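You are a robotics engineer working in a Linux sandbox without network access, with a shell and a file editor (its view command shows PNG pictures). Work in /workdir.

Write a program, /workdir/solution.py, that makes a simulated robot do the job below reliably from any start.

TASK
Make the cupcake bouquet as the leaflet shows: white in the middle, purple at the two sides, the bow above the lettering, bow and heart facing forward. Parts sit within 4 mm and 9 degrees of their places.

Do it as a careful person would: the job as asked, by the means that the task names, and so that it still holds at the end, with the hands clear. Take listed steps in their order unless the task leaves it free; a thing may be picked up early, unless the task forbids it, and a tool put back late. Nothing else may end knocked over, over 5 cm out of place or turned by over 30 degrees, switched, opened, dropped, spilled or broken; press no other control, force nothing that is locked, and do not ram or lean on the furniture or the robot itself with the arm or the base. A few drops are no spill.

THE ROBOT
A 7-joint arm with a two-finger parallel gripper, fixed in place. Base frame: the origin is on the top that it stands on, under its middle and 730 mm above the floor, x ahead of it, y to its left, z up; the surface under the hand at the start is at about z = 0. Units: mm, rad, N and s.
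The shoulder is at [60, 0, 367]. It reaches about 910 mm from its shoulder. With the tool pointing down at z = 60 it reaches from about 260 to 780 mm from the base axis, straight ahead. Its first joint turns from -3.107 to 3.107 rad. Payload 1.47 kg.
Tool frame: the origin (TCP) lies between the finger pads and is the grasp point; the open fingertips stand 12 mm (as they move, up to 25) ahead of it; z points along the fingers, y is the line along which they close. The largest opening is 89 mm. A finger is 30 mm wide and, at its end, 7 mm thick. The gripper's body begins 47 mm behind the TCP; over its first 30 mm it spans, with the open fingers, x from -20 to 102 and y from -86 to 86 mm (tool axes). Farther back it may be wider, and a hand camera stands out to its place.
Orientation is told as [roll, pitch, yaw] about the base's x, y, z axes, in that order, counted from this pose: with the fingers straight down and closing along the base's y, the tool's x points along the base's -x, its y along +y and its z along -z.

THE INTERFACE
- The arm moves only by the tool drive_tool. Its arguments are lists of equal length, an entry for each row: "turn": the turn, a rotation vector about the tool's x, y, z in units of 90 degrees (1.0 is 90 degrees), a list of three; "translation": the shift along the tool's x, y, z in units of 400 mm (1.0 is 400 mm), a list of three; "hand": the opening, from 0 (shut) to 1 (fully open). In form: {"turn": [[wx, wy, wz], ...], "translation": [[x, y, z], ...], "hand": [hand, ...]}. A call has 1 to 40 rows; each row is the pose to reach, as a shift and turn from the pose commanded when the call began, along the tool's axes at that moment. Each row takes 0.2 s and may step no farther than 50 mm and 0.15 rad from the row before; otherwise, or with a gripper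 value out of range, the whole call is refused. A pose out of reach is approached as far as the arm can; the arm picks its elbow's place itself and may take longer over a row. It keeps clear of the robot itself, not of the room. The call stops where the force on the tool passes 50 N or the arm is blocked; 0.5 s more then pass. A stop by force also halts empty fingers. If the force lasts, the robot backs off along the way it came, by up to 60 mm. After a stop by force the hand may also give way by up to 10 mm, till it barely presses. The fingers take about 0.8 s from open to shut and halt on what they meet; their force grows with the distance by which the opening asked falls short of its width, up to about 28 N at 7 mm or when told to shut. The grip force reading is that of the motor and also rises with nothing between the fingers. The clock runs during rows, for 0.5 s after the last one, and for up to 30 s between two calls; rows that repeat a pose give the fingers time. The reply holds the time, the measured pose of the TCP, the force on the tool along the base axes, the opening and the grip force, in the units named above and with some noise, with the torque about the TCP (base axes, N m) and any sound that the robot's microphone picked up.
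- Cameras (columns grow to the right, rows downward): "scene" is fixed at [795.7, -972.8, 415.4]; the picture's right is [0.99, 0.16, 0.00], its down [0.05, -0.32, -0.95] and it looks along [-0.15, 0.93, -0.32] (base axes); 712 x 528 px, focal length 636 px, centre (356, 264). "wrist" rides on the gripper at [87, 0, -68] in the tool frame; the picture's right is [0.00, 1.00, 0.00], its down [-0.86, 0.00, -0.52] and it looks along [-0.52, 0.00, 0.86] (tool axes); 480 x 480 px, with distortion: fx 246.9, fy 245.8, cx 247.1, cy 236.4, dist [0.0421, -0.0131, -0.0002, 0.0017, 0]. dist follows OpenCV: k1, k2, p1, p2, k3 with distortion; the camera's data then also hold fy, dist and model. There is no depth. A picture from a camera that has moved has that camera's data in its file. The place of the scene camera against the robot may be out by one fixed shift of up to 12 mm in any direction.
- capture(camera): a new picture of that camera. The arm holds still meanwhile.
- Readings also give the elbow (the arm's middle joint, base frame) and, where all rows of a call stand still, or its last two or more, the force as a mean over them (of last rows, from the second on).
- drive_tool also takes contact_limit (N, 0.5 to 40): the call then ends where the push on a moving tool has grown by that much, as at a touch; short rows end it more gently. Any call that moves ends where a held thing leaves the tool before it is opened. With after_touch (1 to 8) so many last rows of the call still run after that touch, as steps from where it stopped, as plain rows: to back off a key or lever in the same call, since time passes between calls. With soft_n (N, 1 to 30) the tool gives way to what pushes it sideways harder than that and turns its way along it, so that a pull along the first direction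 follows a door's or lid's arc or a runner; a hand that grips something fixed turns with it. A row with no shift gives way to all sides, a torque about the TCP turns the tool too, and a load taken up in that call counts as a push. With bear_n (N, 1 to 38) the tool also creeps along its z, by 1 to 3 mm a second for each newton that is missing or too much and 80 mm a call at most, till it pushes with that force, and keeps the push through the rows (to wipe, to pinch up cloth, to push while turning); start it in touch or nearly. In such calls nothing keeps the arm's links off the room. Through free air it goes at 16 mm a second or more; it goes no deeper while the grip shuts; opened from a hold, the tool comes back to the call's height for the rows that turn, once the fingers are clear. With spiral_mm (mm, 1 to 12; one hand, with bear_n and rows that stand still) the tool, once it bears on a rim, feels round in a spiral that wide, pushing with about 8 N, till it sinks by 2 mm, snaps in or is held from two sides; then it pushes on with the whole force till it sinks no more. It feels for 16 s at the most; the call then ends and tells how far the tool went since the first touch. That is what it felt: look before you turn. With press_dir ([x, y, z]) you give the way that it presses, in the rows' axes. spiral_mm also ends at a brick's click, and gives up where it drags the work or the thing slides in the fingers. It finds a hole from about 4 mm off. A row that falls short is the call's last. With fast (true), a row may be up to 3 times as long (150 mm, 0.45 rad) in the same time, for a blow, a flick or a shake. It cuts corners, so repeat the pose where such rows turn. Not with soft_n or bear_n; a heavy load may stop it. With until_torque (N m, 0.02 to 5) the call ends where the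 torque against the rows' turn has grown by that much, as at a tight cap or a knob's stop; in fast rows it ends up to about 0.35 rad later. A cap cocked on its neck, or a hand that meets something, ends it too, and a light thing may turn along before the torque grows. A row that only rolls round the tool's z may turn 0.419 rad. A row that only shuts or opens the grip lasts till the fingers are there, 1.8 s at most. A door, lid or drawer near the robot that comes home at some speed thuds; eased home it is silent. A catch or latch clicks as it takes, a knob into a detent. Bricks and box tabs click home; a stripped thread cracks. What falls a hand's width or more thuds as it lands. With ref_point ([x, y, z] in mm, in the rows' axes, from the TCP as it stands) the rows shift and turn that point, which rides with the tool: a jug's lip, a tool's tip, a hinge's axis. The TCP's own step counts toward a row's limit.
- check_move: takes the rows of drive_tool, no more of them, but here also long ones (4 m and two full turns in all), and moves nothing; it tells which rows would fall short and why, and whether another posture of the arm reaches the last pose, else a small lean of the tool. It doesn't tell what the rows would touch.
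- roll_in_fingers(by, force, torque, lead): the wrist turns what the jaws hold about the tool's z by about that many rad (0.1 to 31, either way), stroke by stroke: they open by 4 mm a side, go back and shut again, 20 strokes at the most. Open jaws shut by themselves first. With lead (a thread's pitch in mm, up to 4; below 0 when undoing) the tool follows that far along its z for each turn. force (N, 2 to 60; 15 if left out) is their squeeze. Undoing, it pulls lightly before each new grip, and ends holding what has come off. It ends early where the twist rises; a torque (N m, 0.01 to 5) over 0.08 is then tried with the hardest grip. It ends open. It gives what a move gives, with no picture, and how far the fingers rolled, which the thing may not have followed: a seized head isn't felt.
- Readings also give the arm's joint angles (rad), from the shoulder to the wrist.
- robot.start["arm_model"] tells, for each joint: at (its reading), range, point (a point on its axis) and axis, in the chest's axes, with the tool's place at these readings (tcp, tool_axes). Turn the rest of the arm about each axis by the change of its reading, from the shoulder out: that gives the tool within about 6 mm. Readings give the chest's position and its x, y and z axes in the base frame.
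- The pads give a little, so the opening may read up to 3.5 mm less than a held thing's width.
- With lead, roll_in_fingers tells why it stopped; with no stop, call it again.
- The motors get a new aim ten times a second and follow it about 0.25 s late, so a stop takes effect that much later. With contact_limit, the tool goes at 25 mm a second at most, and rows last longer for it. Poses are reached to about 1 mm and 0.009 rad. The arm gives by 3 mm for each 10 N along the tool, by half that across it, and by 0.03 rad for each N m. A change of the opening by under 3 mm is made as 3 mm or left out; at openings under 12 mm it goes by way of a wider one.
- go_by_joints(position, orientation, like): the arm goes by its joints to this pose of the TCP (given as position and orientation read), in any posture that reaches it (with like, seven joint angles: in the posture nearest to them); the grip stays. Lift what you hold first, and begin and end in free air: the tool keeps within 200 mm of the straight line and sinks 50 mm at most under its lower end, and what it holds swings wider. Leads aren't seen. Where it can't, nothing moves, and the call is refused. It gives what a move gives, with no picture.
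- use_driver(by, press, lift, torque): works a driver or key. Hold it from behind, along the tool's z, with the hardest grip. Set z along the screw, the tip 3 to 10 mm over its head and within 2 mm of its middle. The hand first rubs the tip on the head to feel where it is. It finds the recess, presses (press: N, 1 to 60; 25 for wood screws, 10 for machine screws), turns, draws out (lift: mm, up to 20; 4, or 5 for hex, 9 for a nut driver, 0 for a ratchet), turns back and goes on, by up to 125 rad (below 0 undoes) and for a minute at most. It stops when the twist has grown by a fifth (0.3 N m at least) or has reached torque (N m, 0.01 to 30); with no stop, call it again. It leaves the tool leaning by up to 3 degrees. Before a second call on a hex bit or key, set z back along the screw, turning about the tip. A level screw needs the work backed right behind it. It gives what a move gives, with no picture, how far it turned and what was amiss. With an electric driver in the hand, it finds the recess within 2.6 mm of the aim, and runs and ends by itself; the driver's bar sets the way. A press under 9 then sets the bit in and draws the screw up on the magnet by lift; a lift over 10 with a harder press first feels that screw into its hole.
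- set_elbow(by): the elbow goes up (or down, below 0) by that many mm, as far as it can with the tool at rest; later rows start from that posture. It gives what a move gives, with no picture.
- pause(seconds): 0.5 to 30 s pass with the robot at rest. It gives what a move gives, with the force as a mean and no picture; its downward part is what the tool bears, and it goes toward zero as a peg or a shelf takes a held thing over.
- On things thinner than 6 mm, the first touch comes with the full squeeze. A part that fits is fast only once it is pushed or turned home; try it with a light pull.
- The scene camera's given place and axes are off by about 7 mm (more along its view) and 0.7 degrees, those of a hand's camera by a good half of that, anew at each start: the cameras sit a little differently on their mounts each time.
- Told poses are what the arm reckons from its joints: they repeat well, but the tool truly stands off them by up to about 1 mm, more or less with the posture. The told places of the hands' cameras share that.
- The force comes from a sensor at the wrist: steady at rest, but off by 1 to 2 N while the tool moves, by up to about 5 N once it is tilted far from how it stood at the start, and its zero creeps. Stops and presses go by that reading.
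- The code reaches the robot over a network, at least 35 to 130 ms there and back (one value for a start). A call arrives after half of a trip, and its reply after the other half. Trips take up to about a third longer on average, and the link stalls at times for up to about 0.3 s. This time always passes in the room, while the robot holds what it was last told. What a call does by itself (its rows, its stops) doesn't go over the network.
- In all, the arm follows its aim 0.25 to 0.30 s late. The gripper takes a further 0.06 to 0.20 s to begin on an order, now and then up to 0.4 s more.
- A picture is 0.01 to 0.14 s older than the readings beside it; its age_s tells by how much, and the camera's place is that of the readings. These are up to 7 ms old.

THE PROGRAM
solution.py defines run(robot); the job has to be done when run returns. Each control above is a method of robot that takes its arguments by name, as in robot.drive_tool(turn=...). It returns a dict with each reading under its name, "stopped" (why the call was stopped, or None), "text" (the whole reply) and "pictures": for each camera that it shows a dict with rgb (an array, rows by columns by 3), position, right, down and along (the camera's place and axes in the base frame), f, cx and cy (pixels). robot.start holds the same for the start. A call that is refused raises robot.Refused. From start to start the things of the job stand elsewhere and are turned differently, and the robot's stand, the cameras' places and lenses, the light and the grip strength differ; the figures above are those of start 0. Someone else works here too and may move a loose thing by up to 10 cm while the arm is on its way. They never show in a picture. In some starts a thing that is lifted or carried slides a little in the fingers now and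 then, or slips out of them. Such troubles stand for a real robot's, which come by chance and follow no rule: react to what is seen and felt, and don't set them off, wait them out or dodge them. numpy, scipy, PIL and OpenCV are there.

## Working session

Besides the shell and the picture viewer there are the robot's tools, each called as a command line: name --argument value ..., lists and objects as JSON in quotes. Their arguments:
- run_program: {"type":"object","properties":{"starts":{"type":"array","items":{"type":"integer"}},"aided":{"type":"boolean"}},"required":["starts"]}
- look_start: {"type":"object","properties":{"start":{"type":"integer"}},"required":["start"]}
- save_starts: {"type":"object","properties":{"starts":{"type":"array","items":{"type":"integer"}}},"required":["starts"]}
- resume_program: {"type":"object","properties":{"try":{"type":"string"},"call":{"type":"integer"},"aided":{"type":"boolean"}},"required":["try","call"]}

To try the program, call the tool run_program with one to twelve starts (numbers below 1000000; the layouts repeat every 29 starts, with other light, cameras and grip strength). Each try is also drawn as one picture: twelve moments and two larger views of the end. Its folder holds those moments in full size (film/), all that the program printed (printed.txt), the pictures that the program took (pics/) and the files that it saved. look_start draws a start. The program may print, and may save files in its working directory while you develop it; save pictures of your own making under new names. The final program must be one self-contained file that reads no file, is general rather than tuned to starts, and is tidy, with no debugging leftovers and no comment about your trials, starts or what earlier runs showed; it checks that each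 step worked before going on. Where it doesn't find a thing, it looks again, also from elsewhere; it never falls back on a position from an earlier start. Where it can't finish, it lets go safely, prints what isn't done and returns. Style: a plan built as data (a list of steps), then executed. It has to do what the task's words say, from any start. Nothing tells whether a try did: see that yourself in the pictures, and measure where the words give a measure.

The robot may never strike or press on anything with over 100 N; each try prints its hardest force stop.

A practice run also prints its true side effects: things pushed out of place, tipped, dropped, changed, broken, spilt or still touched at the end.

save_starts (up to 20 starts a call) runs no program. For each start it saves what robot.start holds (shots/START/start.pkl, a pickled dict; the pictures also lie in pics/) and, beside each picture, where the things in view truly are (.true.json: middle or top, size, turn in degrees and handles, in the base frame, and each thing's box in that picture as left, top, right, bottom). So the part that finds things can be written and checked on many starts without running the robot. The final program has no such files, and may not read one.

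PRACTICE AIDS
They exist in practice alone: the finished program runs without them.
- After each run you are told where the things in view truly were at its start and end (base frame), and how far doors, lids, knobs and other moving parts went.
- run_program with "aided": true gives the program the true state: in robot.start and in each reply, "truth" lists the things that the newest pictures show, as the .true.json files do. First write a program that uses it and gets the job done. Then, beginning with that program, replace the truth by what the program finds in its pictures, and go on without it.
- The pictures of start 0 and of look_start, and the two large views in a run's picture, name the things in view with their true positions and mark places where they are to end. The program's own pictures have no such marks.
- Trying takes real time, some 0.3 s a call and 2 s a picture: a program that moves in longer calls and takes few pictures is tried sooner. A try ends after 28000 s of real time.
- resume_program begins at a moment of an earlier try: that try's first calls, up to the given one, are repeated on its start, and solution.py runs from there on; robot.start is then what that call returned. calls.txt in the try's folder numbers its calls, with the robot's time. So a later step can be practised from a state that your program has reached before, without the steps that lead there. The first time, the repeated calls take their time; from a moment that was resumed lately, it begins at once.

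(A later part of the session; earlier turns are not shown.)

View /tmp/m.png

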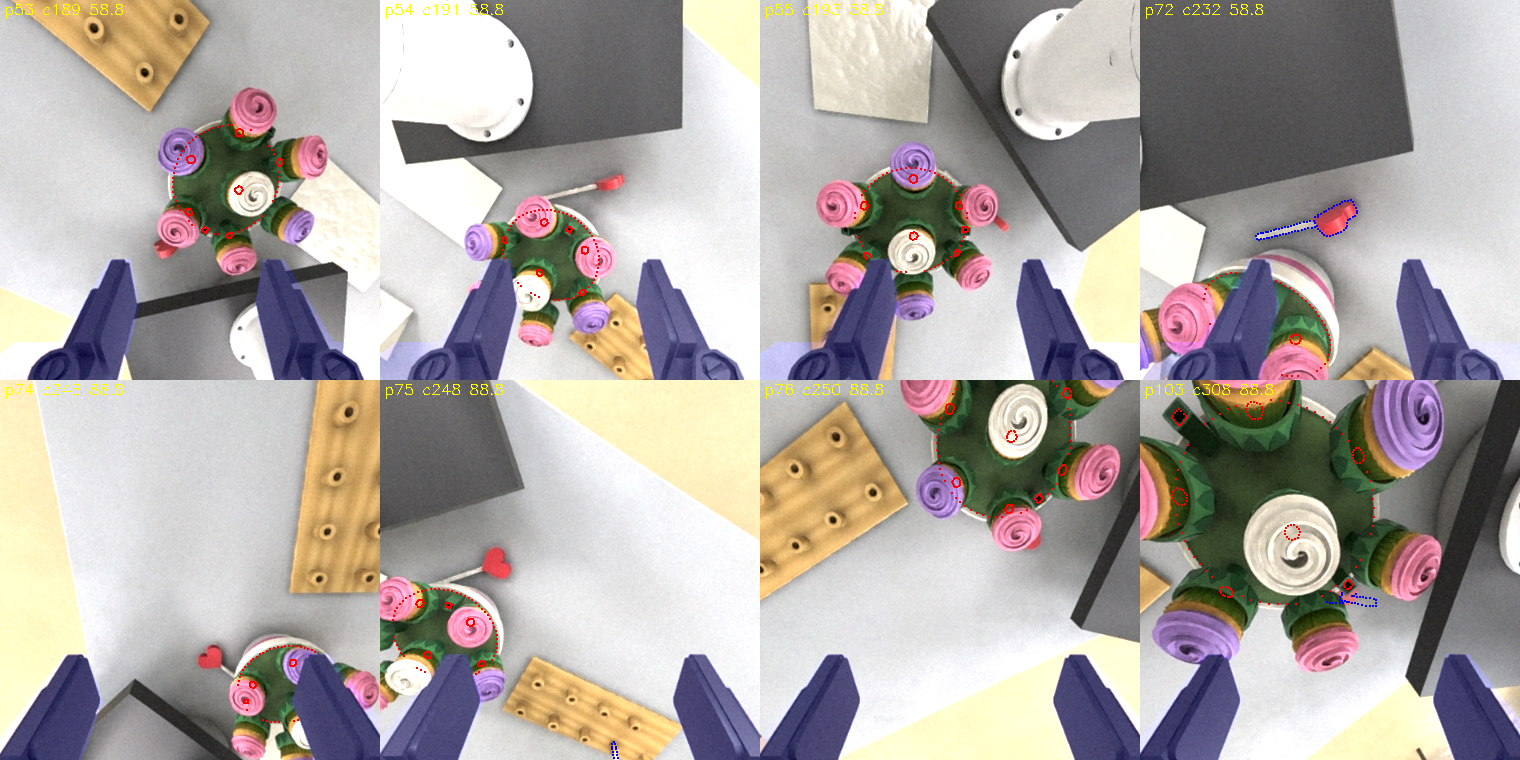

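```bash
cd /workdir && wc -l src/* && cat src/80_job*
```

```text
   92 src/10_geometry.py
  109 src/20_kinematics.py
  157 src/30_shapes.py
  316 src/40_vision.py
  203 src/50_search.py
  161 src/55_plan.py
  171 src/60_arm.py
  185 src/70_grips.py
  618 src/80_job.py
 2012 total


# ---------------------------------------------------------------- doing the job

ATTEMPTS = 8
REGRIPS = 6, 100, 100  # the cost of setting a part down and taking it again, time after time
TOUCH = {kind: dict(contact_limit=3) if kind in CUPCAKES else dict(contact_limit=8, soft_n=1.8) for kind in HOLDS}

Choice = namedtuple('Choice', 'cost thing useful')


def camera_at(eye, sight, up):
    return pose(eye, axes_along(sight, np.cross(sight, up)))


def sweep(start, shift):
    """Camera poses that cover the table: along an inner ring and back along an outer one."""
    rings = [(480, 470, -26, np.linspace(-100, 80, 5)), (490, 550, 11, np.linspace(75, -105, 7))]
    cameras = []
    for radius, height, lean, azimuths in rings:
        for azimuth in azimuths[::-1] if start > 0 else azimuths:
            outward = about(2, (azimuth + shift) * DEG) @ X
            sight = outward * math.sin(lean * DEG) - Z * math.cos(lean * DEG)
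            cameras.append(camera_at(SHOULDER * X + radius * outward + height * Z, sight, outward))
    return cameras


def stand(thing, views, others, reach):
    """A part fitted as standing quite upright, with its score."""
    axes = axes_along(Z, thing.pose[:3, 0] + 1e-3 * X)
    start, spread = Thing(thing.kind, pose(thing.middle - thing.kind.middle, axes)), UPRIGHT.copy()
    if not on_pot(thing):
        low, high = FLOORS[thing.kind]
        start.pose[2, 3], spread[2] = np.clip(start.pose[2, 3], low, high), 0.15 + (high - low) / 6
    return best_fit([start], views, others, spread, reach)


def refit(thing, views, others):
    """A loose part as close views show it, with its score. Nearly upright is taken for quite upright."""
    fits = [best_fit([thing], views, others, LOOSE / 2, reach) for reach in (3, 6)]
    if thing.tilt < 25 * DEG:
        fits += [stand(thing, views, others, reach) for reach in (3, 6)]
    if max(score for _, score in fits) < SURE:
        fits.append(settle(thing.kind, thing.middle, views, others, lowest(thing) - 10 if on_pot(thing) else 0))
    seen, score = max(fits, key=lambda pair: pair[1])
    if seen.kind is CUP and seen.tilt > 25 * DEG:  # its bowl has the same outline either way up
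        flipped = Thing(CUP, seen.pose @ pose(2 * CUP.middle, about(0, math.pi)))
        seen, score = best_fit([seen, flipped], views, others, LOOSE / 2, 3)
    if seen.tilt < (6 if seen.kind is CUP or on_pot(seen) else 19) * DEG:
        seen, _ = stand(seen, views, others, 4)
    return seen, score


class Held:
    """A part in the fingers: its pose in the tool's frame, its shape as the pads squeeze it, and where it was."""

    def __init__(self, origin, hold, at, opening):
        self.origin, self.kind, self.hold, self.pose = origin, origin.kind, hold, at
        self.squeeze = inv(at) @ np.diag([1, 1 if self.kind in PICKS else opening / hold.width, 1, 1]) @ at

    def thing(self, tool, seated=False):
        parts = [part.moved(self.squeeze) for part in (as_seated(self.kind) if seated else self.kind).parts]
        return Thing(Kind(self.kind.name, parts, self.kind.middle[2]), tool @ self.pose)

    def seen_in(self, view, seated):
        """The part as a view shows it, and the score of that.

        It counts as having slid or swivelled only if that shows plainly, which it does least along the line of sight.
        """
        def tried(shift, pitch, spread, reach):
            guess = Thing(start.kind, frame @ pose(shift * X, about(1, pitch)) @ inv(frame) @ start.pose)
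            return best_fit([guess], [view], [], spread, reach, frame)

        def merit(found):
            return found[1] - min(0.4 * apart(found[0].pose, start.pose)[1], 0.12)

        start = self.thing(view.tool, seated)
        frame = pose(start.middle, axes_along(start.middle - view.eye, view.tool[:3, 0]))
        steady = tried(0, 0, (1, 0.4, 0.05, 0.005, 0.04, 0.005), 4)
        pitches = (0,) if steady[1] > 0.7 else (-0.9, -0.6, -0.3, -0.12, 0, 0.12, 0.3, 0.6, 0.9)
        slid, score = max((tried(shift, pitch, (3, 0.4, 4, 0.005, 0.12 if pitch else 0.03, 0.005), 6)
                           for shift in (-6, 0, 6) for pitch in pitches), key=merit)
        slid.pose = pose(-1.3 * frame[:3, 2]) @ slid.pose  # rounded edges make a part look a little farther off
        across, _, along = apply(inv(frame), slid.middle)
        way = math.hypot(across, (0.3 if seated else 0.6) * along, 15 * apart(slid.pose, start.pose)[1])
        return (slid, score) if way > 3 and merit((slid, score)) > 1.12 * merit(steady) else steady

    def gauge(self, view):
        """Finds how a pick has moved in the fingers, and tells whether it is now known where its stick ends.

        Its outline tells how it has slid or, if held by its edges, rolled; the stick's end tells how it has swivelled.
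        """
        start = self.thing(view.tool)
        if self.hold is HOLDS[self.kind][0]:
            frame = pose(start.middle, axes_along(start.middle - view.eye, view.tool[:3, 0]))
            moves, spread = pose(np.outer((0, -7, 7), X)), (4, 0.4, 1, 0.005, 0.005, 0.005)
        else:
            frame = start.pose @ pose(self.kind.middle)
            moves, spread = turn(1, np.array((0, -0.2, 0.2))), (1, 3, 3, 0.02, 0.1, 0.03)
        guesses = [Thing(self.kind, at) for at in frame @ moves @ inv(frame) @ start.pose]
        slid, score = best_fit(guesses, [view], [], spread, 6, frame)
        pivot = pose(slid.middle, view.tool[:3, :3])
        swivels = pivot @ turn(1, np.linspace(-0.4, 0.4, 161)) @ inv(pivot)
        swivelled = max((Thing(self.kind, at) for at in swivels @ slid.pose), key=lambda pick: stick_end(pick, view))
        end_shows = stick_end(swivelled, view) > 0.55
        seen = swivelled if end_shows else slid
        moved = score > FAINT and max(apart(seen.pose, start.pose)[0], norm(seen.middle - start.middle)) > 2.5
        print('   gauge', f'{score:.2f} {stick_end(swivelled, view):.2f}', (inv(start.pose) @ seen.pose)[:3, 3], apply(inv(start.pose), seen.middle) - self.kind.middle, 'NOTE' if moved else '', file=_LOG)
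        if moved:
            self.pose = inv(view.tool) @ seen.pose
        return end_shows or not moved

    def balls(self):
        return np.array([np.r_[apply(self.pose, z * Z), radius] for z, radius in BULK[self.kind]])


class Job:
    def __init__(self, robot):
        self.robot, self.arm, self.table = robot, Arm(robot), Table()
        self.mount = inv(self.arm.tool) @ camera_pose(robot.start['pictures']['wrist'])
        self.lens = self.held = self.lost = None
        self.sweep_shifts = itertools.cycle((0, 15, -12, 8, -6))  # in degrees: each sweep looks from elsewhere
        self.work, self.failed = None, []  # tool poses: the latest aim, and those that led to trouble
        self.pot_stayed = False  # it seemed to have moved during this step, but close views denied that

    # looking

    def picture(self):
        return self.robot.capture(camera='wrist')['pictures']['wrist']

    def view(self, picture):
        view = View(picture, self.lens, self.arm.opening)
        return view.without([self.held.thing(view.tool)]) if self.held else view

    def look(self):
        return self.view(self.picture())

    def look_at_hand(self):
        return View(self.picture(), self.lens, self.arm.opening)

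    def sweep_pictures(self):
        start, shift = bearing(self.arm.tool[:3, 3]), next(self.sweep_shifts)
        self.stand_back()
        pictures = []
        for posture in postures(np.array(sweep(start, shift)) @ inv(self.mount), samples=181):
            with contextlib.suppress(NoWay):
                self.go(posture)
                pictures.append(self.picture())
        return pictures

    def views_of(self, point, distance, slant, count):
        """Views of a point from several sides, each from the handiest pose that is clear."""
        views = []
        for side in around(count) + bearing(point) + math.pi:
            sights = [about(2, side + turned) @ about(1, math.pi - slant * share * DEG) @ Z
                      for turned in (0, -0.5, 0.5) for share in (1, 0.4, -0.4)]
            tools = np.array([camera_at(point - sight * (distance + back), sight, about(2, side + math.pi + roll) @ X)
                              for back in (0, 50, 120) for sight in sights for roll in around(12)]) @ inv(self.mount)
            q = postures(tools)
            tools, q = tools[np.isfinite(q[:, 0])], q[np.isfinite(q[:, 0])]
            astray = norm((tools @ self.mount)[:, :3, 3] - point + sights[0] * distance, axis=1)
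            cost = awkwardness(q) + astray / 40 + tools[:, :2, 0] @ sights[0][:2]
            cost[clearance(*robot_balls(q, self.hand()), self.table.things()) < 30] = np.inf
            if np.isfinite(cost).any():
                with contextlib.suppress(NoWay):
                    self.go(q[cost.argmin()])
                    views.append(self.look())
        return views

    def close_views(self, thing):
        return self.views_of(thing.middle, 190, 30, 3)

    def begin(self):
        """Finds everything on the table and calibrates the camera, on the fingers and then on the pot."""
        table = self.table
        self.arm.slide(pose(Z * max(400 - self.arm.tool[2, 3], 0)) @ self.arm.tool, pace=40)
        pictures = [self.robot.start['pictures']['wrist']] + self.sweep_pictures()
        self.lens = lens_from_fingers(pictures, self.mount)
        views = [self.view(picture) for picture in pictures]
        table.update(views)
        if not table.pot:
            self.find_missing()
        views += self.inspect_pot()
        agreeing = [view for view in views
                    if view.shows(table.pot.middle) and table.pot_stands_at(table.pot.pose, [view])]
        table.pot = fit(table.pot, agreeing, table.around_pot(), FLAT, 6, calibrate=True)
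        table.refine(table.loose + [table.rack], views)
        self.find_missing()

    def find_missing(self, near=None):
        """Looks again, first around a place and then over the whole table, until nothing is missing."""
        held = self.held.kind if self.held else None
        if not held and self.arm.opening < 50:
            self.stand_back()
            self.arm.grip(FULL_OPENING)  # shut fingers hide the middle of the picture
        if near is not None:
            self.table.update(self.views_of(np.r_[near[:2], 40], 380, 20, 3), held)
        for _ in range(2):
            if self.table.missing(held):
                self.table.update([self.view(picture) for picture in self.sweep_pictures()], held)

    def inspect_pot(self):
        """Places the pot from close views, and gives those views."""
        table = self.table
        for _ in range(3):
            if not table.pot:
                break
            views = self.views_of(table.pot.middle + 25 * Z, 200 if table.done else 170, 24, 3)
            table.update_pot(views)
            table.update_pot(views[-1:])
            views = [view for view in views if not table.gone(table.pot, [view], table.things(but=table.pot))]
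            pot = fit(Thing(table.bouquet(), table.pot.pose), views, table.around_pot(), FLAT, 5)
            if len(views) > 1 and all(table.pot_stands_at(pot.pose, [view]) for view in views):
                table.pot.pose = pot.pose
                return views
            if not views:
                self.find_missing(table.pot.middle)
        raise Trouble('the pot was not found')

    # moving

    def hand(self):
        """Balls that fill the hand and what it holds."""
        balls = hand_balls(self.arm.opening)
        return np.r_[balls, self.held.balls()] if self.held else balls

    def go(self, posture):
        for _ in range(4):
            if self.arm.travel(posture, self.hand(), self.table.things(), carrying=bool(self.held)):
                return
            if not self.held:
                break
            self.measure_held()
        raise Trouble('the arm was stopped on its way')

    def go_to_work(self, hover, tool):
        """Goes to the posture from which a tool pose is reached."""
        self.work = tool
        self.go(hover)

    def stand_back(self):
        self.go(postures([neutral(bearing(self.arm.tool[:3, 3]))])[0])

    def withdraw(self, direction, distance):
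        """Goes straight away, carrying on after stops that a sliding part causes."""
        goal = pose(direction * distance) @ self.arm.tool
        for _ in range(3):
            if self.arm.slide(goal, pace=12) < 5 or not self.arm.stopped:
                return

    # taking a part

    def choose(self, things, targets):
        """The thing that is easiest to bring to one of the target poses, with the grips that would do.

        Things close to the pot go first, before the bouquet grows over them.
        """
        def effort(choice):
            return choice.cost - 20 * (norm((choice.thing.middle - self.table.pot.middle)[:2]) < 160)

        obstacles = self.table.things(but=things[0] if on_pot(things[0]) else None)
        useful = functools.cache(functools.partial(useful_grips, things[0].kind, targets, obstacles, self.failed))
        choices = [Choice(grip.cost, thing, useful) for thing in things if (grip := self.grip_for(thing, useful))]
        return min(choices, key=effort, default=Choice(np.inf, None, useful))

    def grip_for(self, thing, useful):
        return best_grip(thing, useful, self.mount[:3, 3], self.table.things(but=thing), self.failed)

    def sight(self, thing, views):
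        """Brings the pose of a loose part up to date from close views."""
        others = self.table.things(but=thing)
        seen, score = refit(thing, views, others)
        if score < LIKELY or self.table.gone(seen, views[-1:], others):
            self.table.forget(thing)
            raise Lost(thing.kind, thing.middle)
        across = thing.pose[:3, 0]
        if thing.kind in PICKS:
            across = seen.pose[:3, 0] * math.copysign(1, seen.pose[:3, 0] @ across)
        thing.pose = pose(seen.pose[:3, 3], axes_along(seen.axis, across))  # of all that look alike, the least turned
        return score

    def approach(self, thing, useful):
        """Brings the open hand over a part, looks at it and its neighbours, and gives the grip and the views."""
        table, views = self.table, []
        if thing.tilt > 12 * DEG:
            views = self.close_views(thing)
            self.sight(thing, views)
        for _ in range(3):
            grip = self.grip_for(thing, useful)
            if not grip:
                break
            print('   grip', f'cost {grip.cost:.1f} w {grip.hold.width} open {grip.opening} lean {math.asin(-grip.tool[2, 0]) / DEG:.0f}', grip.posture, file=_LOG)
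            self.arm.grip(grip.opening)
            self.go_to_work(grip.posture, thing.pose @ grip.tool)
< truncated lines 306-327 >
...      distance, angle = apart(arm.tool, thing.pose @ grip.tool)
        if distance > 7 or angle > 10 * DEG:
            raise Trouble(f'the {thing.kind.name} has shifted')
        if distance > 1.2 or angle > 1.5 * DEG:
            arm.slide(thing.pose @ grip.tool, pace=3, contact_limit=5)
        for opening in grip.hold.squeeze:
            arm.grip(opening)
        arm.await_steady_grip()
        if abs(arm.opening - grip.hold.width + 1) > 4 and thing.kind not in CUPCAKES:
            raise Trouble(f'the fingers missed the {thing.kind.name}')

    def take(self, thing, useful):
        arm = self.arm
        grip, views = self.approach(thing, useful)
        try:
            self.close_on(thing, grip, views)
        except Trouble:
            arm.grip(grip.opening)
            self.withdraw(-arm.tool[:3, 2], HOVER)
            raise
        self.table.forget(thing)
        off_centre = (inv(arm.tool) @ thing.pose @ grip.tool)[:3, 3] * (1, 0, 1)
        self.held = Held(thing, grip.hold, pose(off_centre) @ inv(grip.tool), arm.opening)
        for stroke in lifts(thing, arm.tool, hand_balls(arm.opening), self.table.things()):
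            print('   lift NOTE', stroke, file=_LOG) if stroke[:2].any() else 0
            self.withdraw(unit(stroke), norm(stroke))
        self.measure_held()

    def measure_held(self, seated=False):
        """Sees how the part sits in the fingers, and gives the view, in which it is then masked out.

        A pick is only felt to be there; it is gauged where nothing hides its stick.
        """
        arm, kind = self.arm, self.held.kind
        view = self.look_at_hand()
        start = self.held.thing(view.tool)
        seen, score = (start, 0) if kind in PICKS else self.held.seen_in(view, seated)
        felt = arm.grip_force > 0.45 and (kind in CUPCAKES or arm.opening > arm.asked + 2)
        print('   held', f'{score:.2f}', self.arm.opening, self.arm.grip_force, (seen.middle - start.middle) @ view.tool[:3, :3], untwist(seen.pose @ inv(start.pose))[3:] @ view.tool[:3, :3] / DEG, 'NOTE' if norm(seen.middle - start.middle) > 2.5 or 0 < score < 0.35 else '', file=_LOG)
        if not felt and (kind not in CUPCAKES or score < FAINT):
            self.held = None
            raise Lost(kind, start.middle)
        if score > FAINT and max(norm(seen.middle - start.middle), apart(seen.pose, start.pose)[0]) > 1:
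            self.held.pose = inv(view.tool) @ seen.pose
        return view.without([seen])

    def gauge_pick(self):
        """Measures the held pick over the rack, against whose wood its stick shows, unless its head hides that."""
        pick = self.held.thing(np.eye(4))
        if self.table.rack and angle_between(pick.axis, self.mount[:3, 3] - pick.middle) > 30 * DEG:
            if self.hover_over(self.table.rack.pose @ pose(block((0, 35), (0, -15), [10]))) is not None:
                self.held.gauge(self.look_at_hand())

    def fetch(self, step):
        """Takes a part for a step. One that is hard to bring to its place is first set down in a handier way."""
        table, kind = self.table, step.kind
        for regrip in REGRIPS[1:] if kind in PICKS else REGRIPS:
            if not any(thing.kind is kind for thing in table.loose):
                self.find_missing()
            things = [thing for thing in table.loose if thing.kind is kind]
            things = [thing for thing in things if on_pot(thing)] or things
            if not things:
                raise Trouble(f'no {kind.name} was found')
            direct = self.choose(things, table.targets(step, things[0]))
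            if direct.cost > regrip + 4 and self.set_aside(things, direct.useful, direct.cost - regrip):
                continue
            if direct.thing:
                return self.take(direct.thing, direct.useful)
            for thing in things:
                self.sight(thing, self.close_views(thing))
                if kind in PICKS and abs(thing.axis[2]) < 0.4 and not on_pot(thing):
                    self.draw_in(thing)
            break
        raise Trouble(f'no {kind.name} can be gripped')

    def draw_in(self, pick):
        """Draws a fallen pick towards the robot, if there is room, with the fingertips pressed on its head."""
        arm, drag = self.arm, best_drag(pick, self.table.things(but=pick))
        if drag:
            arm.grip(DRAG_OPENING)
            self.go(drag.posture)
            if arm.slide(drag.tool, pace=4, contact_limit=3) < 12:
                arm.bear(-Z, bear_n=3)
                arm.bear(-Z, drag.stroke, bear_n=3)
            self.withdraw(Z, HOVER)
            self.table.forget(pick)
            raise Lost(pick.kind, pick.middle + drag.stroke)

    def set_aside(self, things, useful, budget):
        """Puts one of the things where a useful grip can take it, if that is worth it, and tells whether it did."""
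        kind = things[0].kind
        for tilt in SET_DOWN[kind]:
            rests = lying_poses(kind, self.table.free_spot(), tilt)
            rests = [at for at in rests if self.grip_for(Thing(kind, at), useful)] or rests
            choice = self.choose(things, rests)
            if choice.cost < budget:
                self.take(choice.thing, choice.useful)
                self.put_down(rests)
                return True
        return False

    # putting a part in its place

    def locate_seat(self, step, views):
        """Where a step's part has to go as these views see it, which cancels what the arm is off by just here."""
        table = self.table
        others = table.things(but=table.pot)
        pot = fit(table.pot, views, others, (1.5, 1.5, 0.5, 0.002, 0.002, 0.012), 5)
        print('   pot', round(evidence(Thing(table.bouquet(), pot.pose), views[-1:], table.around_pot()), 2), untwist(inv(table.pot.pose) @ pot.pose) / (1, 1, 1, DEG, DEG, DEG), file=_LOG)
        if not table.pot_stands_at(pot.pose, views[-1:]) or apart(pot.pose, table.pot.pose)[0] > 3:
            if not self.pot_stayed:
                raise Lost(POT, table.pot.middle)
            pot = table.pot
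        if step.kind not in CUPCAKES:
            return pot.pose @ seat(step)
        under = Step(1, CUP, step.socket)
        cup = fit(Thing(CUP, pot.pose @ seat(under)), views, table.things(but=under), (1, 1, 0.3, 0.01, 0.01, 0.01), 3)
        return cup.pose @ inv(seat(under)) @ seat(step)

    def hover_over(self, targets):
        """Carries the held part over the handiest of the targets, and gives the pose that it is to take, or None."""
        grip = inv(self.held.pose)
        ends, (costs,), (hovers,) = placings(self.held.kind, grip[None], self.held.hold.width, targets,
                                             self.table.things(), self.failed)
        costs += 0.15 * norm(hovers - self.arm.joints, axis=1)
        if not np.isfinite(costs).any():
            return None
        best = np.nanargmin(costs)
        self.go_to_work(hovers[best], ends[best] @ grip)
        return ends[best]

    def lower_into(self, step, target):
        """Lowers the held part into its place and tells whether it went in.

        A stem that lands on the socket's rim is let slide down the chamfer.
        """
        arm, axis = self.arm, target[:3, 2]

        def height():
            return (arm.tool @ self.held.pose - target)[:3, 3] @ axis

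        arm.slide(target @ inv(self.held.pose), pace=1.8, **TOUCH[step.kind])
        if step.kind not in CUPCAKES and height() > 12:
            self.measure_held()
            arm.bear(-axis, bear_n=5, soft_n=1.2)
            arm.slide(pose(-height() * axis) @ arm.tool, pace=1.8, **TOUCH[step.kind])
        self.measure_held(seated=True)
        if step.kind in PICKS:
            return height() < 12 and self.resists(self.table.seated(step))
        foot = arm.tool @ self.held.pose
        return height() < 3.5 and apart(foot, target)[0] < 7 and angle_between(foot[:3, 2], axis) < 10 * DEG

    def resists(self, seated):
        """Whether the held pick, raised clear of the pot, resists a light outward push, as it does in its socket."""
        arm, home = self.arm, self.arm.aim
        outward = seated.pose[:3, 1] * np.sign(seated.pose[:2, 1] @ (seated.middle - self.table.pot.middle)[:2])
        raised = pose(7 * seated.axis) @ home
        arm.slide(raised)
        resisted = arm.slide(pose(12 * outward) @ raised, pace=0.6, contact_limit=2) > 2.5
        print('   tug', apart(arm.tool, raised)[0], bool(self.arm.stopped), '' if resisted else 'NOTE', file=_LOG)
        arm.slide(raised)
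        if resisted:
            arm.slide(home, pace=1.8, contact_limit=8)
        return resisted

    def insert(self, step):
        """Puts the held part in its place, and tells whether it went in."""
        arm = self.arm
        end = self.hover_over(self.table.targets(step, self.held.origin))
        if end is None:
            self.put_down(None if step.kind in PICKS else [])
            raise Trouble(f'the {step.kind.name} needs another grip')
        spin, depth = inv(self.table.seated(step).pose) @ end, SEAT_DEPTH[step.kind]
        views = [self.measure_held()]
        if step.kind in PICKS and not self.held.gauge(self.look_at_hand()):
            return False
        target = self.locate_seat(step, views) @ spin
        top, across = arm.tool[:3, 3], self.held.pose[1, :3]
        try:
            for x, y, _ in NUDGES @ np.array([np.cross(across, Z), across]):
                if arm.slide(target @ pose((x, y, depth + 12)) @ inv(self.held.pose), pace=5, contact_limit=3) > 5:
                    break
                target = self.locate_seat(step, views + [self.measure_held()]) @ spin
                arm.slide(target @ pose((x, y, depth + 4)) @ inv(self.held.pose), pace=4, contact_limit=3)
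                if self.lower_into(step, target @ pose((x, y, 0))):
                    self.release()
                    self.table.done.append(step)
                    return True
                self.withdraw(target[:3, 2], depth + 8 - (arm.tool @ self.held.pose - target)[:3, 3] @ target[:3, 2])
            return False
        finally:
            self.withdraw(target[:3, 2], (top - arm.tool[:3, 3]) @ target[:3, 2])

    def put_down(self, targets=None):
        """Puts the held part at one of the target poses or back where it stood; failing that, on a free spot."""
        kind, origin = self.held.kind, self.held.origin
        home = [origin.pose] if origin.tilt < 12 * DEG and not on_pot(origin) else []
        spare = [lying_poses(kind, self.table.free_spot(), tilt) for tilt in SET_DOWN[kind]]
        for poses in filter(None, [home if targets is None else targets, *spare]):
            end = self.hover_over(poses)
            if end is not None:
                self.measure_held()
                return self.let_down(end @ inv(self.held.pose))
        raise Trouble(f'the {kind.name} cannot be set down')

    def let_down(self, goal):
        """Lowers the tool towards a pose until the held part touches, and leaves the part there."""
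        self.arm.slide(goal, pace=2, **TOUCH[self.held.kind])
        self.table.loose.append(Thing(self.held.kind, self.arm.tool @ self.held.pose))
        self.release()
        self.withdraw(Z, HOVER)

    def release(self):
        self.arm.grip(self.held.hold.width + RELEASE)
        self.held = None

    # checking

    def sits_right(self, step, views):
        wanted = self.table.seated(step)
        seen, score = best_fit([wanted], views, self.table.things(but=step), LOOSE / 4, 5)
        print('   seat', step.kind.name, step.socket, len(views), f'score {score:.2f} tilt {angle_between(seen.axis, wanted.axis) / DEG:.1f} {apart(seen.pose, wanted.pose)[1] / DEG:.1f}', apply(inv(wanted.pose), seen.middle) - seen.kind.middle, '' if score > LIKELY and in_place(seen, wanted) else 'NOTE', file=_LOG)
        return score > LIKELY and in_place(seen, wanted)

    def check_seat(self, step, views):
        """Makes sure that a step's part sits in its place; if further views deny it, the part is sought anew."""
        if not self.sits_right(step, views) and not self.sits_right(step, self.inspect_pot()):
            self.table.done.remove(step)
            raise Lost(step.kind, self.table.seated(step).middle)

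    def review(self):
        views = self.inspect_pot()
        for step in [step for step in self.table.done if step.kind is not CUP]:
            self.check_seat(step, views)

    # working through the plan

    def recover(self):
        """Seeks what was last found to be gone."""
        lost, self.lost = self.lost, None
        self.pot_stayed = False
        if lost and lost.kind is POT:
            self.inspect_pot()
            self.pot_stayed = norm(self.table.pot.middle - lost.place) < 2
        elif lost:
            self.find_missing(lost.place)

    def attempt(self, step):
        if self.held and self.held.kind is not step.kind:
            self.put_down()
        if not self.held:
            self.fetch(step)
        if not self.insert(step):
            if step.kind in PICKS:
                self.gauge_pick()
            raise Trouble(f'the {step.kind.name} did not go in')
        self.check_seat(step, [self.look()])

    def next_step(self, plan, failures):
        """Stage follows stage; a step that fails waits until the others of its stage have had their turn."""
        def urgency(step):
            return step.stage, bool(self.held) and self.held.kind is not step.kind, failures[step] // 2

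        return min((step for step in plan if step not in self.table.done), key=urgency, default=None)

    def execute(self, plan):
        failures = Counter()
        while True:
            step = self.work = None
            try:
                self.recover()
                step = self.next_step(plan, failures)
                if not step:
                    return self.review()
                self.attempt(step)
            except Trouble as trouble:
                self.lost = trouble if isinstance(trouble, Lost) else None
                if self.work is not None:
                    self.failed.append((self.work, trouble.blame))
                failures[step] += 1
                if failures[step] == ATTEMPTS:
                    raise

    def finish(self):
        """Leaves the hand empty and clear of everything."""
        with contextlib.suppress(Trouble):
            if self.held:
                self.put_down()
        if self.held:
            self.let_down(pose(-lowest(self.held.thing(self.arm.tool)) * Z) @ self.arm.tool)
        with contextlib.suppress(Trouble):
            self.stand_back()


def run(robot):
    job = Job(robot)
    try:
        job.begin()
        job.execute(PLAN)
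    except (Trouble, robot.Refused) as trouble:
        left = [f'{step.kind.name} ({step.socket})' for step in PLAN if step not in job.table.done]
        print(f'Stopped because {trouble}. Not done: {", ".join(left) or "the last check"}.')
    job.finish()
```

```bash
cd /workdir && sed -n 300,330p src/80_job.py; cat src/55_plan.py
```

```text
                if table.gone(other, views[-1:], table.things(but=other)):
                    table.forget(other)
                    raise Lost(other.kind, other.middle)
            (cost,), _ = taking_costs(thing, grip.tool[None], grip.opening, self.mount[:3, 3], table.things(but=thing))
            distance, angle = apart(self.arm.tool, thing.pose @ grip.tool @ pose(-HOVER * Z))
            if cost < np.inf and distance < 20 and angle < 12 * DEG:
                return grip, views
        raise Trouble(f'the {thing.kind.name} cannot be gripped')

    def close_on(self, thing, grip, views):
        """Feels the way down around a part, centres on it by a last look and shuts the fingers."""
        arm = self.arm
        arm.slide(thing.pose @ grip.tool @ pose(-45 * Z))
        if arm.slide(thing.pose @ grip.tool, pace=5, contact_limit=5) > 2.5:
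            raise Trouble(f'the hand did not get to the {thing.kind.name}')
        self.sight(thing, views + [self.look()])
        distance, angle = apart(arm.tool, thing.pose @ grip.tool)
        if distance > 7 or angle > 10 * DEG:
            raise Trouble(f'the {thing.kind.name} has shifted')
        if distance > 1.2 or angle > 1.5 * DEG:
            arm.slide(thing.pose @ grip.tool, pace=3, contact_limit=5)
        for opening in grip.hold.squeeze:
            arm.grip(opening)
        arm.await_steady_grip()
        if abs(arm.opening - grip.hold.width + 1) > 4 and thing.kind not in CUPCAKES:
            raise Trouble(f'the fingers missed the {thing.kind.name}')

    def take(self, thing, useful):
        arm = self.arm
        grip, views = self.approach(thing, useful)
        try:


# ---------------------------------------------------------------- the plan, in the leaflet's order

Step = namedtuple('Step', 'stage kind socket')

PLAN = [Step(1, CUP, name) for name in ROUND_SOCKETS] + [
    Step(2, PURPLE, 'left'),
    Step(2, PURPLE, 'right'),
    Step(2, PINK, 'back left'),
    Step(2, PINK, 'back right'),
    Step(2, PINK, 'front left'),
    Step(2, PINK, 'front right'),
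    Step(2, WHITE, 'middle'),
    Step(3, HEART, 'back'),
    Step(4, BOW, 'front')]

FOOT_HEIGHT = {CUP: -20, HEART: -22, BOW: -22, WHITE: 3, PINK: 3, PURPLE: 3}  # over the socket's mouth
SEAT_DEPTH = {CUP: 20, HEART: 22, BOW: 22, WHITE: 13, PINK: 13, PURPLE: 13}  # how far a part goes in
NUDGES = [(0, 0), (3.3, 0), (-3.3, 0), (6.6, 0), (-6.6, 0), (0, 2), (0, -2)]  # along the pads, across them
SAG = {BOW: turn(0, 1.7 * DEG), **{kind: pose((0, -2.2, 0.5), about(0, 1.5 * DEG)) for kind in CUPCAKES}}


def seat(step):
    """Where a step's part belongs, in the pot's frame."""
    return SOCKETS[step.socket] @ pose(FOOT_HEIGHT[step.kind] * Z)


def at_rest(step):
    """Where it comes to rest: in a leaning seat with some play, a part settles against the lower wall."""
    return seat(step) @ SAG[step.kind] if step.kind in SAG and step.socket != 'middle' else seat(step)


def in_place(thing, wanted):
    """Whether a part sits within 4 mm and 9 degrees. A pick's head sways by 3 mm more, as its stick has play."""
    sway, turned = (3, apart(thing.pose, wanted.pose)[1]) if thing.kind in PICKS else (0, 0)
    return (norm(thing.middle - wanted.middle) < 4 + sway and angle_between(thing.axis, wanted.axis) < 9 * DEG
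            and min(turned, math.pi - turned) < 9 * DEG)


# ---------------------------------------------------------------- what stands on the table

class Table:
    def __init__(self):
        self.pot = self.rack = self.leaflet = None
        self.pot_gone = True  # if it has been seen, its last place is kept clear of all the same
        self.loose = []
        self.done = []
        self.ground = []  # places where parts have stood, and so where there is table

    def seated(self, step):
        return Thing(as_seated(step.kind), self.pot.pose @ at_rest(step))

    def targets(self, step, thing):
        """The poses in which a thing may fill a step's place. A fallen pick no longer tells which face is its front."""
        spins = around(2 if thing.kind in PICKS and thing.tilt > 12 * DEG else 1)
        return self.seated(step).pose @ turn(2, spins)

    def around_pot(self):
        return [thing for thing in [STAND, self.rack, self.leaflet] + self.loose if thing]

    def things(self, but=None):
        """Everything known, but for one thing or one step's part."""
        seated = [self.seated(step) for step in self.done if step != but and self.pot]
        return [thing for thing in self.around_pot() + [self.pot] + seated if thing and thing is not but]

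    def bouquet(self):
        """The pot and all that has been put on it, as one shape."""
        parts = [part.moved(at_rest(step)) for step in self.done for part in as_seated(step.kind).parts]
        return Kind('bouquet', POT.parts + parts, POT.middle[2])

    def missing(self, held=None):
        wanted = Counter(step.kind for step in PLAN if step not in self.done)
        wanted.update({POT: self.pot_gone, RACK: not self.rack, LEAFLET: not self.leaflet})
        return wanted - Counter([thing.kind for thing in self.loose] + [held])

    @staticmethod
    def gone(thing, views, others):
        """Whether the views plainly show that a thing is no longer where it was."""
        near = [view for view in views if view.shows(thing.middle) and norm(view.eye - thing.middle) < 650]
        colour, area = coverage(thing, near, others)
        return area > 300 and colour < 0.45

    def update(self, views, held=None):
        """Takes in what a set of views from above shows, and seeks what is missing."""
        self.update_pot(views)
        for thing in [thing for thing in self.loose + [self.rack] if thing]:
            seeing = [view for view in views if view.shows(thing.middle)]
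            others = self.things(but=thing)
            if len(seeing) > 1 and evidence(thing, seeing, others) < 0.25 or self.gone(thing, views, others):
                self.forget(thing)
        for kind in (CUP, LEAFLET, PURPLE, PINK, HEART, BOW, RACK, WHITE):
            if kind is LEAFLET:
                self.leaflet = find_leaflet(views, self.things(but=self.leaflet)) or self.leaflet
            elif kind is RACK:
                self.rack = self.rack or find_fixture(RACK, views, self.things())
            else:
                self.loose += find_parts(kind, self.missing(held)[kind], views, self.things())
        for kind in self.missing(held) if self.pot and self.ground else ():
            self.search_pot(kind, [view for view in views if view.shows(self.pot.middle)])
        self.ground = self.ground or [thing.middle[:2] for thing in self.loose]
        if self.rack:
            self.orient_rack()

    def orient_rack(self):
        """The picks stand at the rack's -x end, and face the way that it does."""
        picks = [thing for thing in self.loose if thing.kind in PICKS]
        if picks and all(apply(inv(self.rack.pose), pick.middle)[0] > 50 for pick in picks):
            self.rack.pose = self.rack.pose @ turn(2, math.pi)
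        for pick in picks:
            if pick.pose[:3, 0] @ self.rack.pose[:3, 0] < 0:
                pick.pose = pick.pose @ turn(2, math.pi)

    def pot_stands_at(self, at, views):
        """Whether the views show the pot, and on the whole what has been put on it, at this pose."""
        seated = [Thing(step.kind, at @ at_rest(step)) for step in self.done]
        bare = evidence(Thing(POT, at), views, self.around_pot() + seated)
        return bare + evidence(Thing(self.bouquet(), at), views, self.around_pot()) > 2 * FAINT

    def update_pot(self, views):
        seeing = [view for view in views if not self.pot or view.shows(self.pot.middle)]
        if seeing and not (self.pot and self.pot_stands_at(self.pot.pose, seeing)):
            found = find_fixture(POT, views, self.around_pot(), self.bouquet())
            self.pot = Thing(POT, found.pose) if found else self.pot
        if seeing:
            self.pot_gone = not self.pot or self.gone(self.pot, seeing, self.things(but=self.pot))

    def search_pot(self, kind, views):
        """Seeks a part that has come down on the pot; if that happens to be its place, the step is done."""
        stages = {step.stage for step in PLAN if step.kind is kind}
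        vacant = [step for step in PLAN if step not in self.done and step.stage in stages]
        if not vacant or len(views) < 2:
            return
        known = self.things()
        found = [best_fit([self.seated(step._replace(kind=kind)) for step in vacant], views, known, LOOSE, 10)]
        found += [settle(kind, at[:3, 3], views, known, floor) for floor in (80, 115)
                  for at in candidates(kind, views, known, 3, floor) if norm((at - self.pot.pose)[:2, 3]) < 110]
        thing, score = max(found, key=lambda pair: pair[1])
        print('   on pot NOTE', kind.name, score, apply(inv(self.pot.pose), thing.middle), thing.axis, file=_LOG)
        if score > LIKELY:
            steps = [step for step in vacant if step.kind is kind and in_place(thing, self.seated(step))]
            self.done.append(steps[0]) if steps else self.loose.append(Thing(kind, thing.pose))

    def refine(self, things, views):
        for thing in filter(None, things):
            seeing = [view for view in views if view.shows(thing.middle)]
            nearest = sorted(seeing, key=lambda view: norm(view.eye - thing.middle))[:5]
            thing.pose = fit(thing, nearest, self.things(but=thing), FLAT if thing is self.rack else LOOSE / 3, 4).pose

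    def free_spot(self):
        """A place on the table with room around it, within easy reach."""
        places = np.concatenate([np.linspace(a, b, 5) for a, b in itertools.product(self.ground, self.ground)])
        room = np.min([norm(places - thing.middle[:2], axis=1) - thing.kind.radius
                       for thing in self.things() if thing is not STAND], 0)
        return places[np.argmax(np.minimum(room, 110) - np.abs(norm(places, axis=1) - 520) / 4)]

    def forget(self, thing):
        if thing is self.rack:
            self.rack = None
        else:
            self.loose.remove(thing)
```

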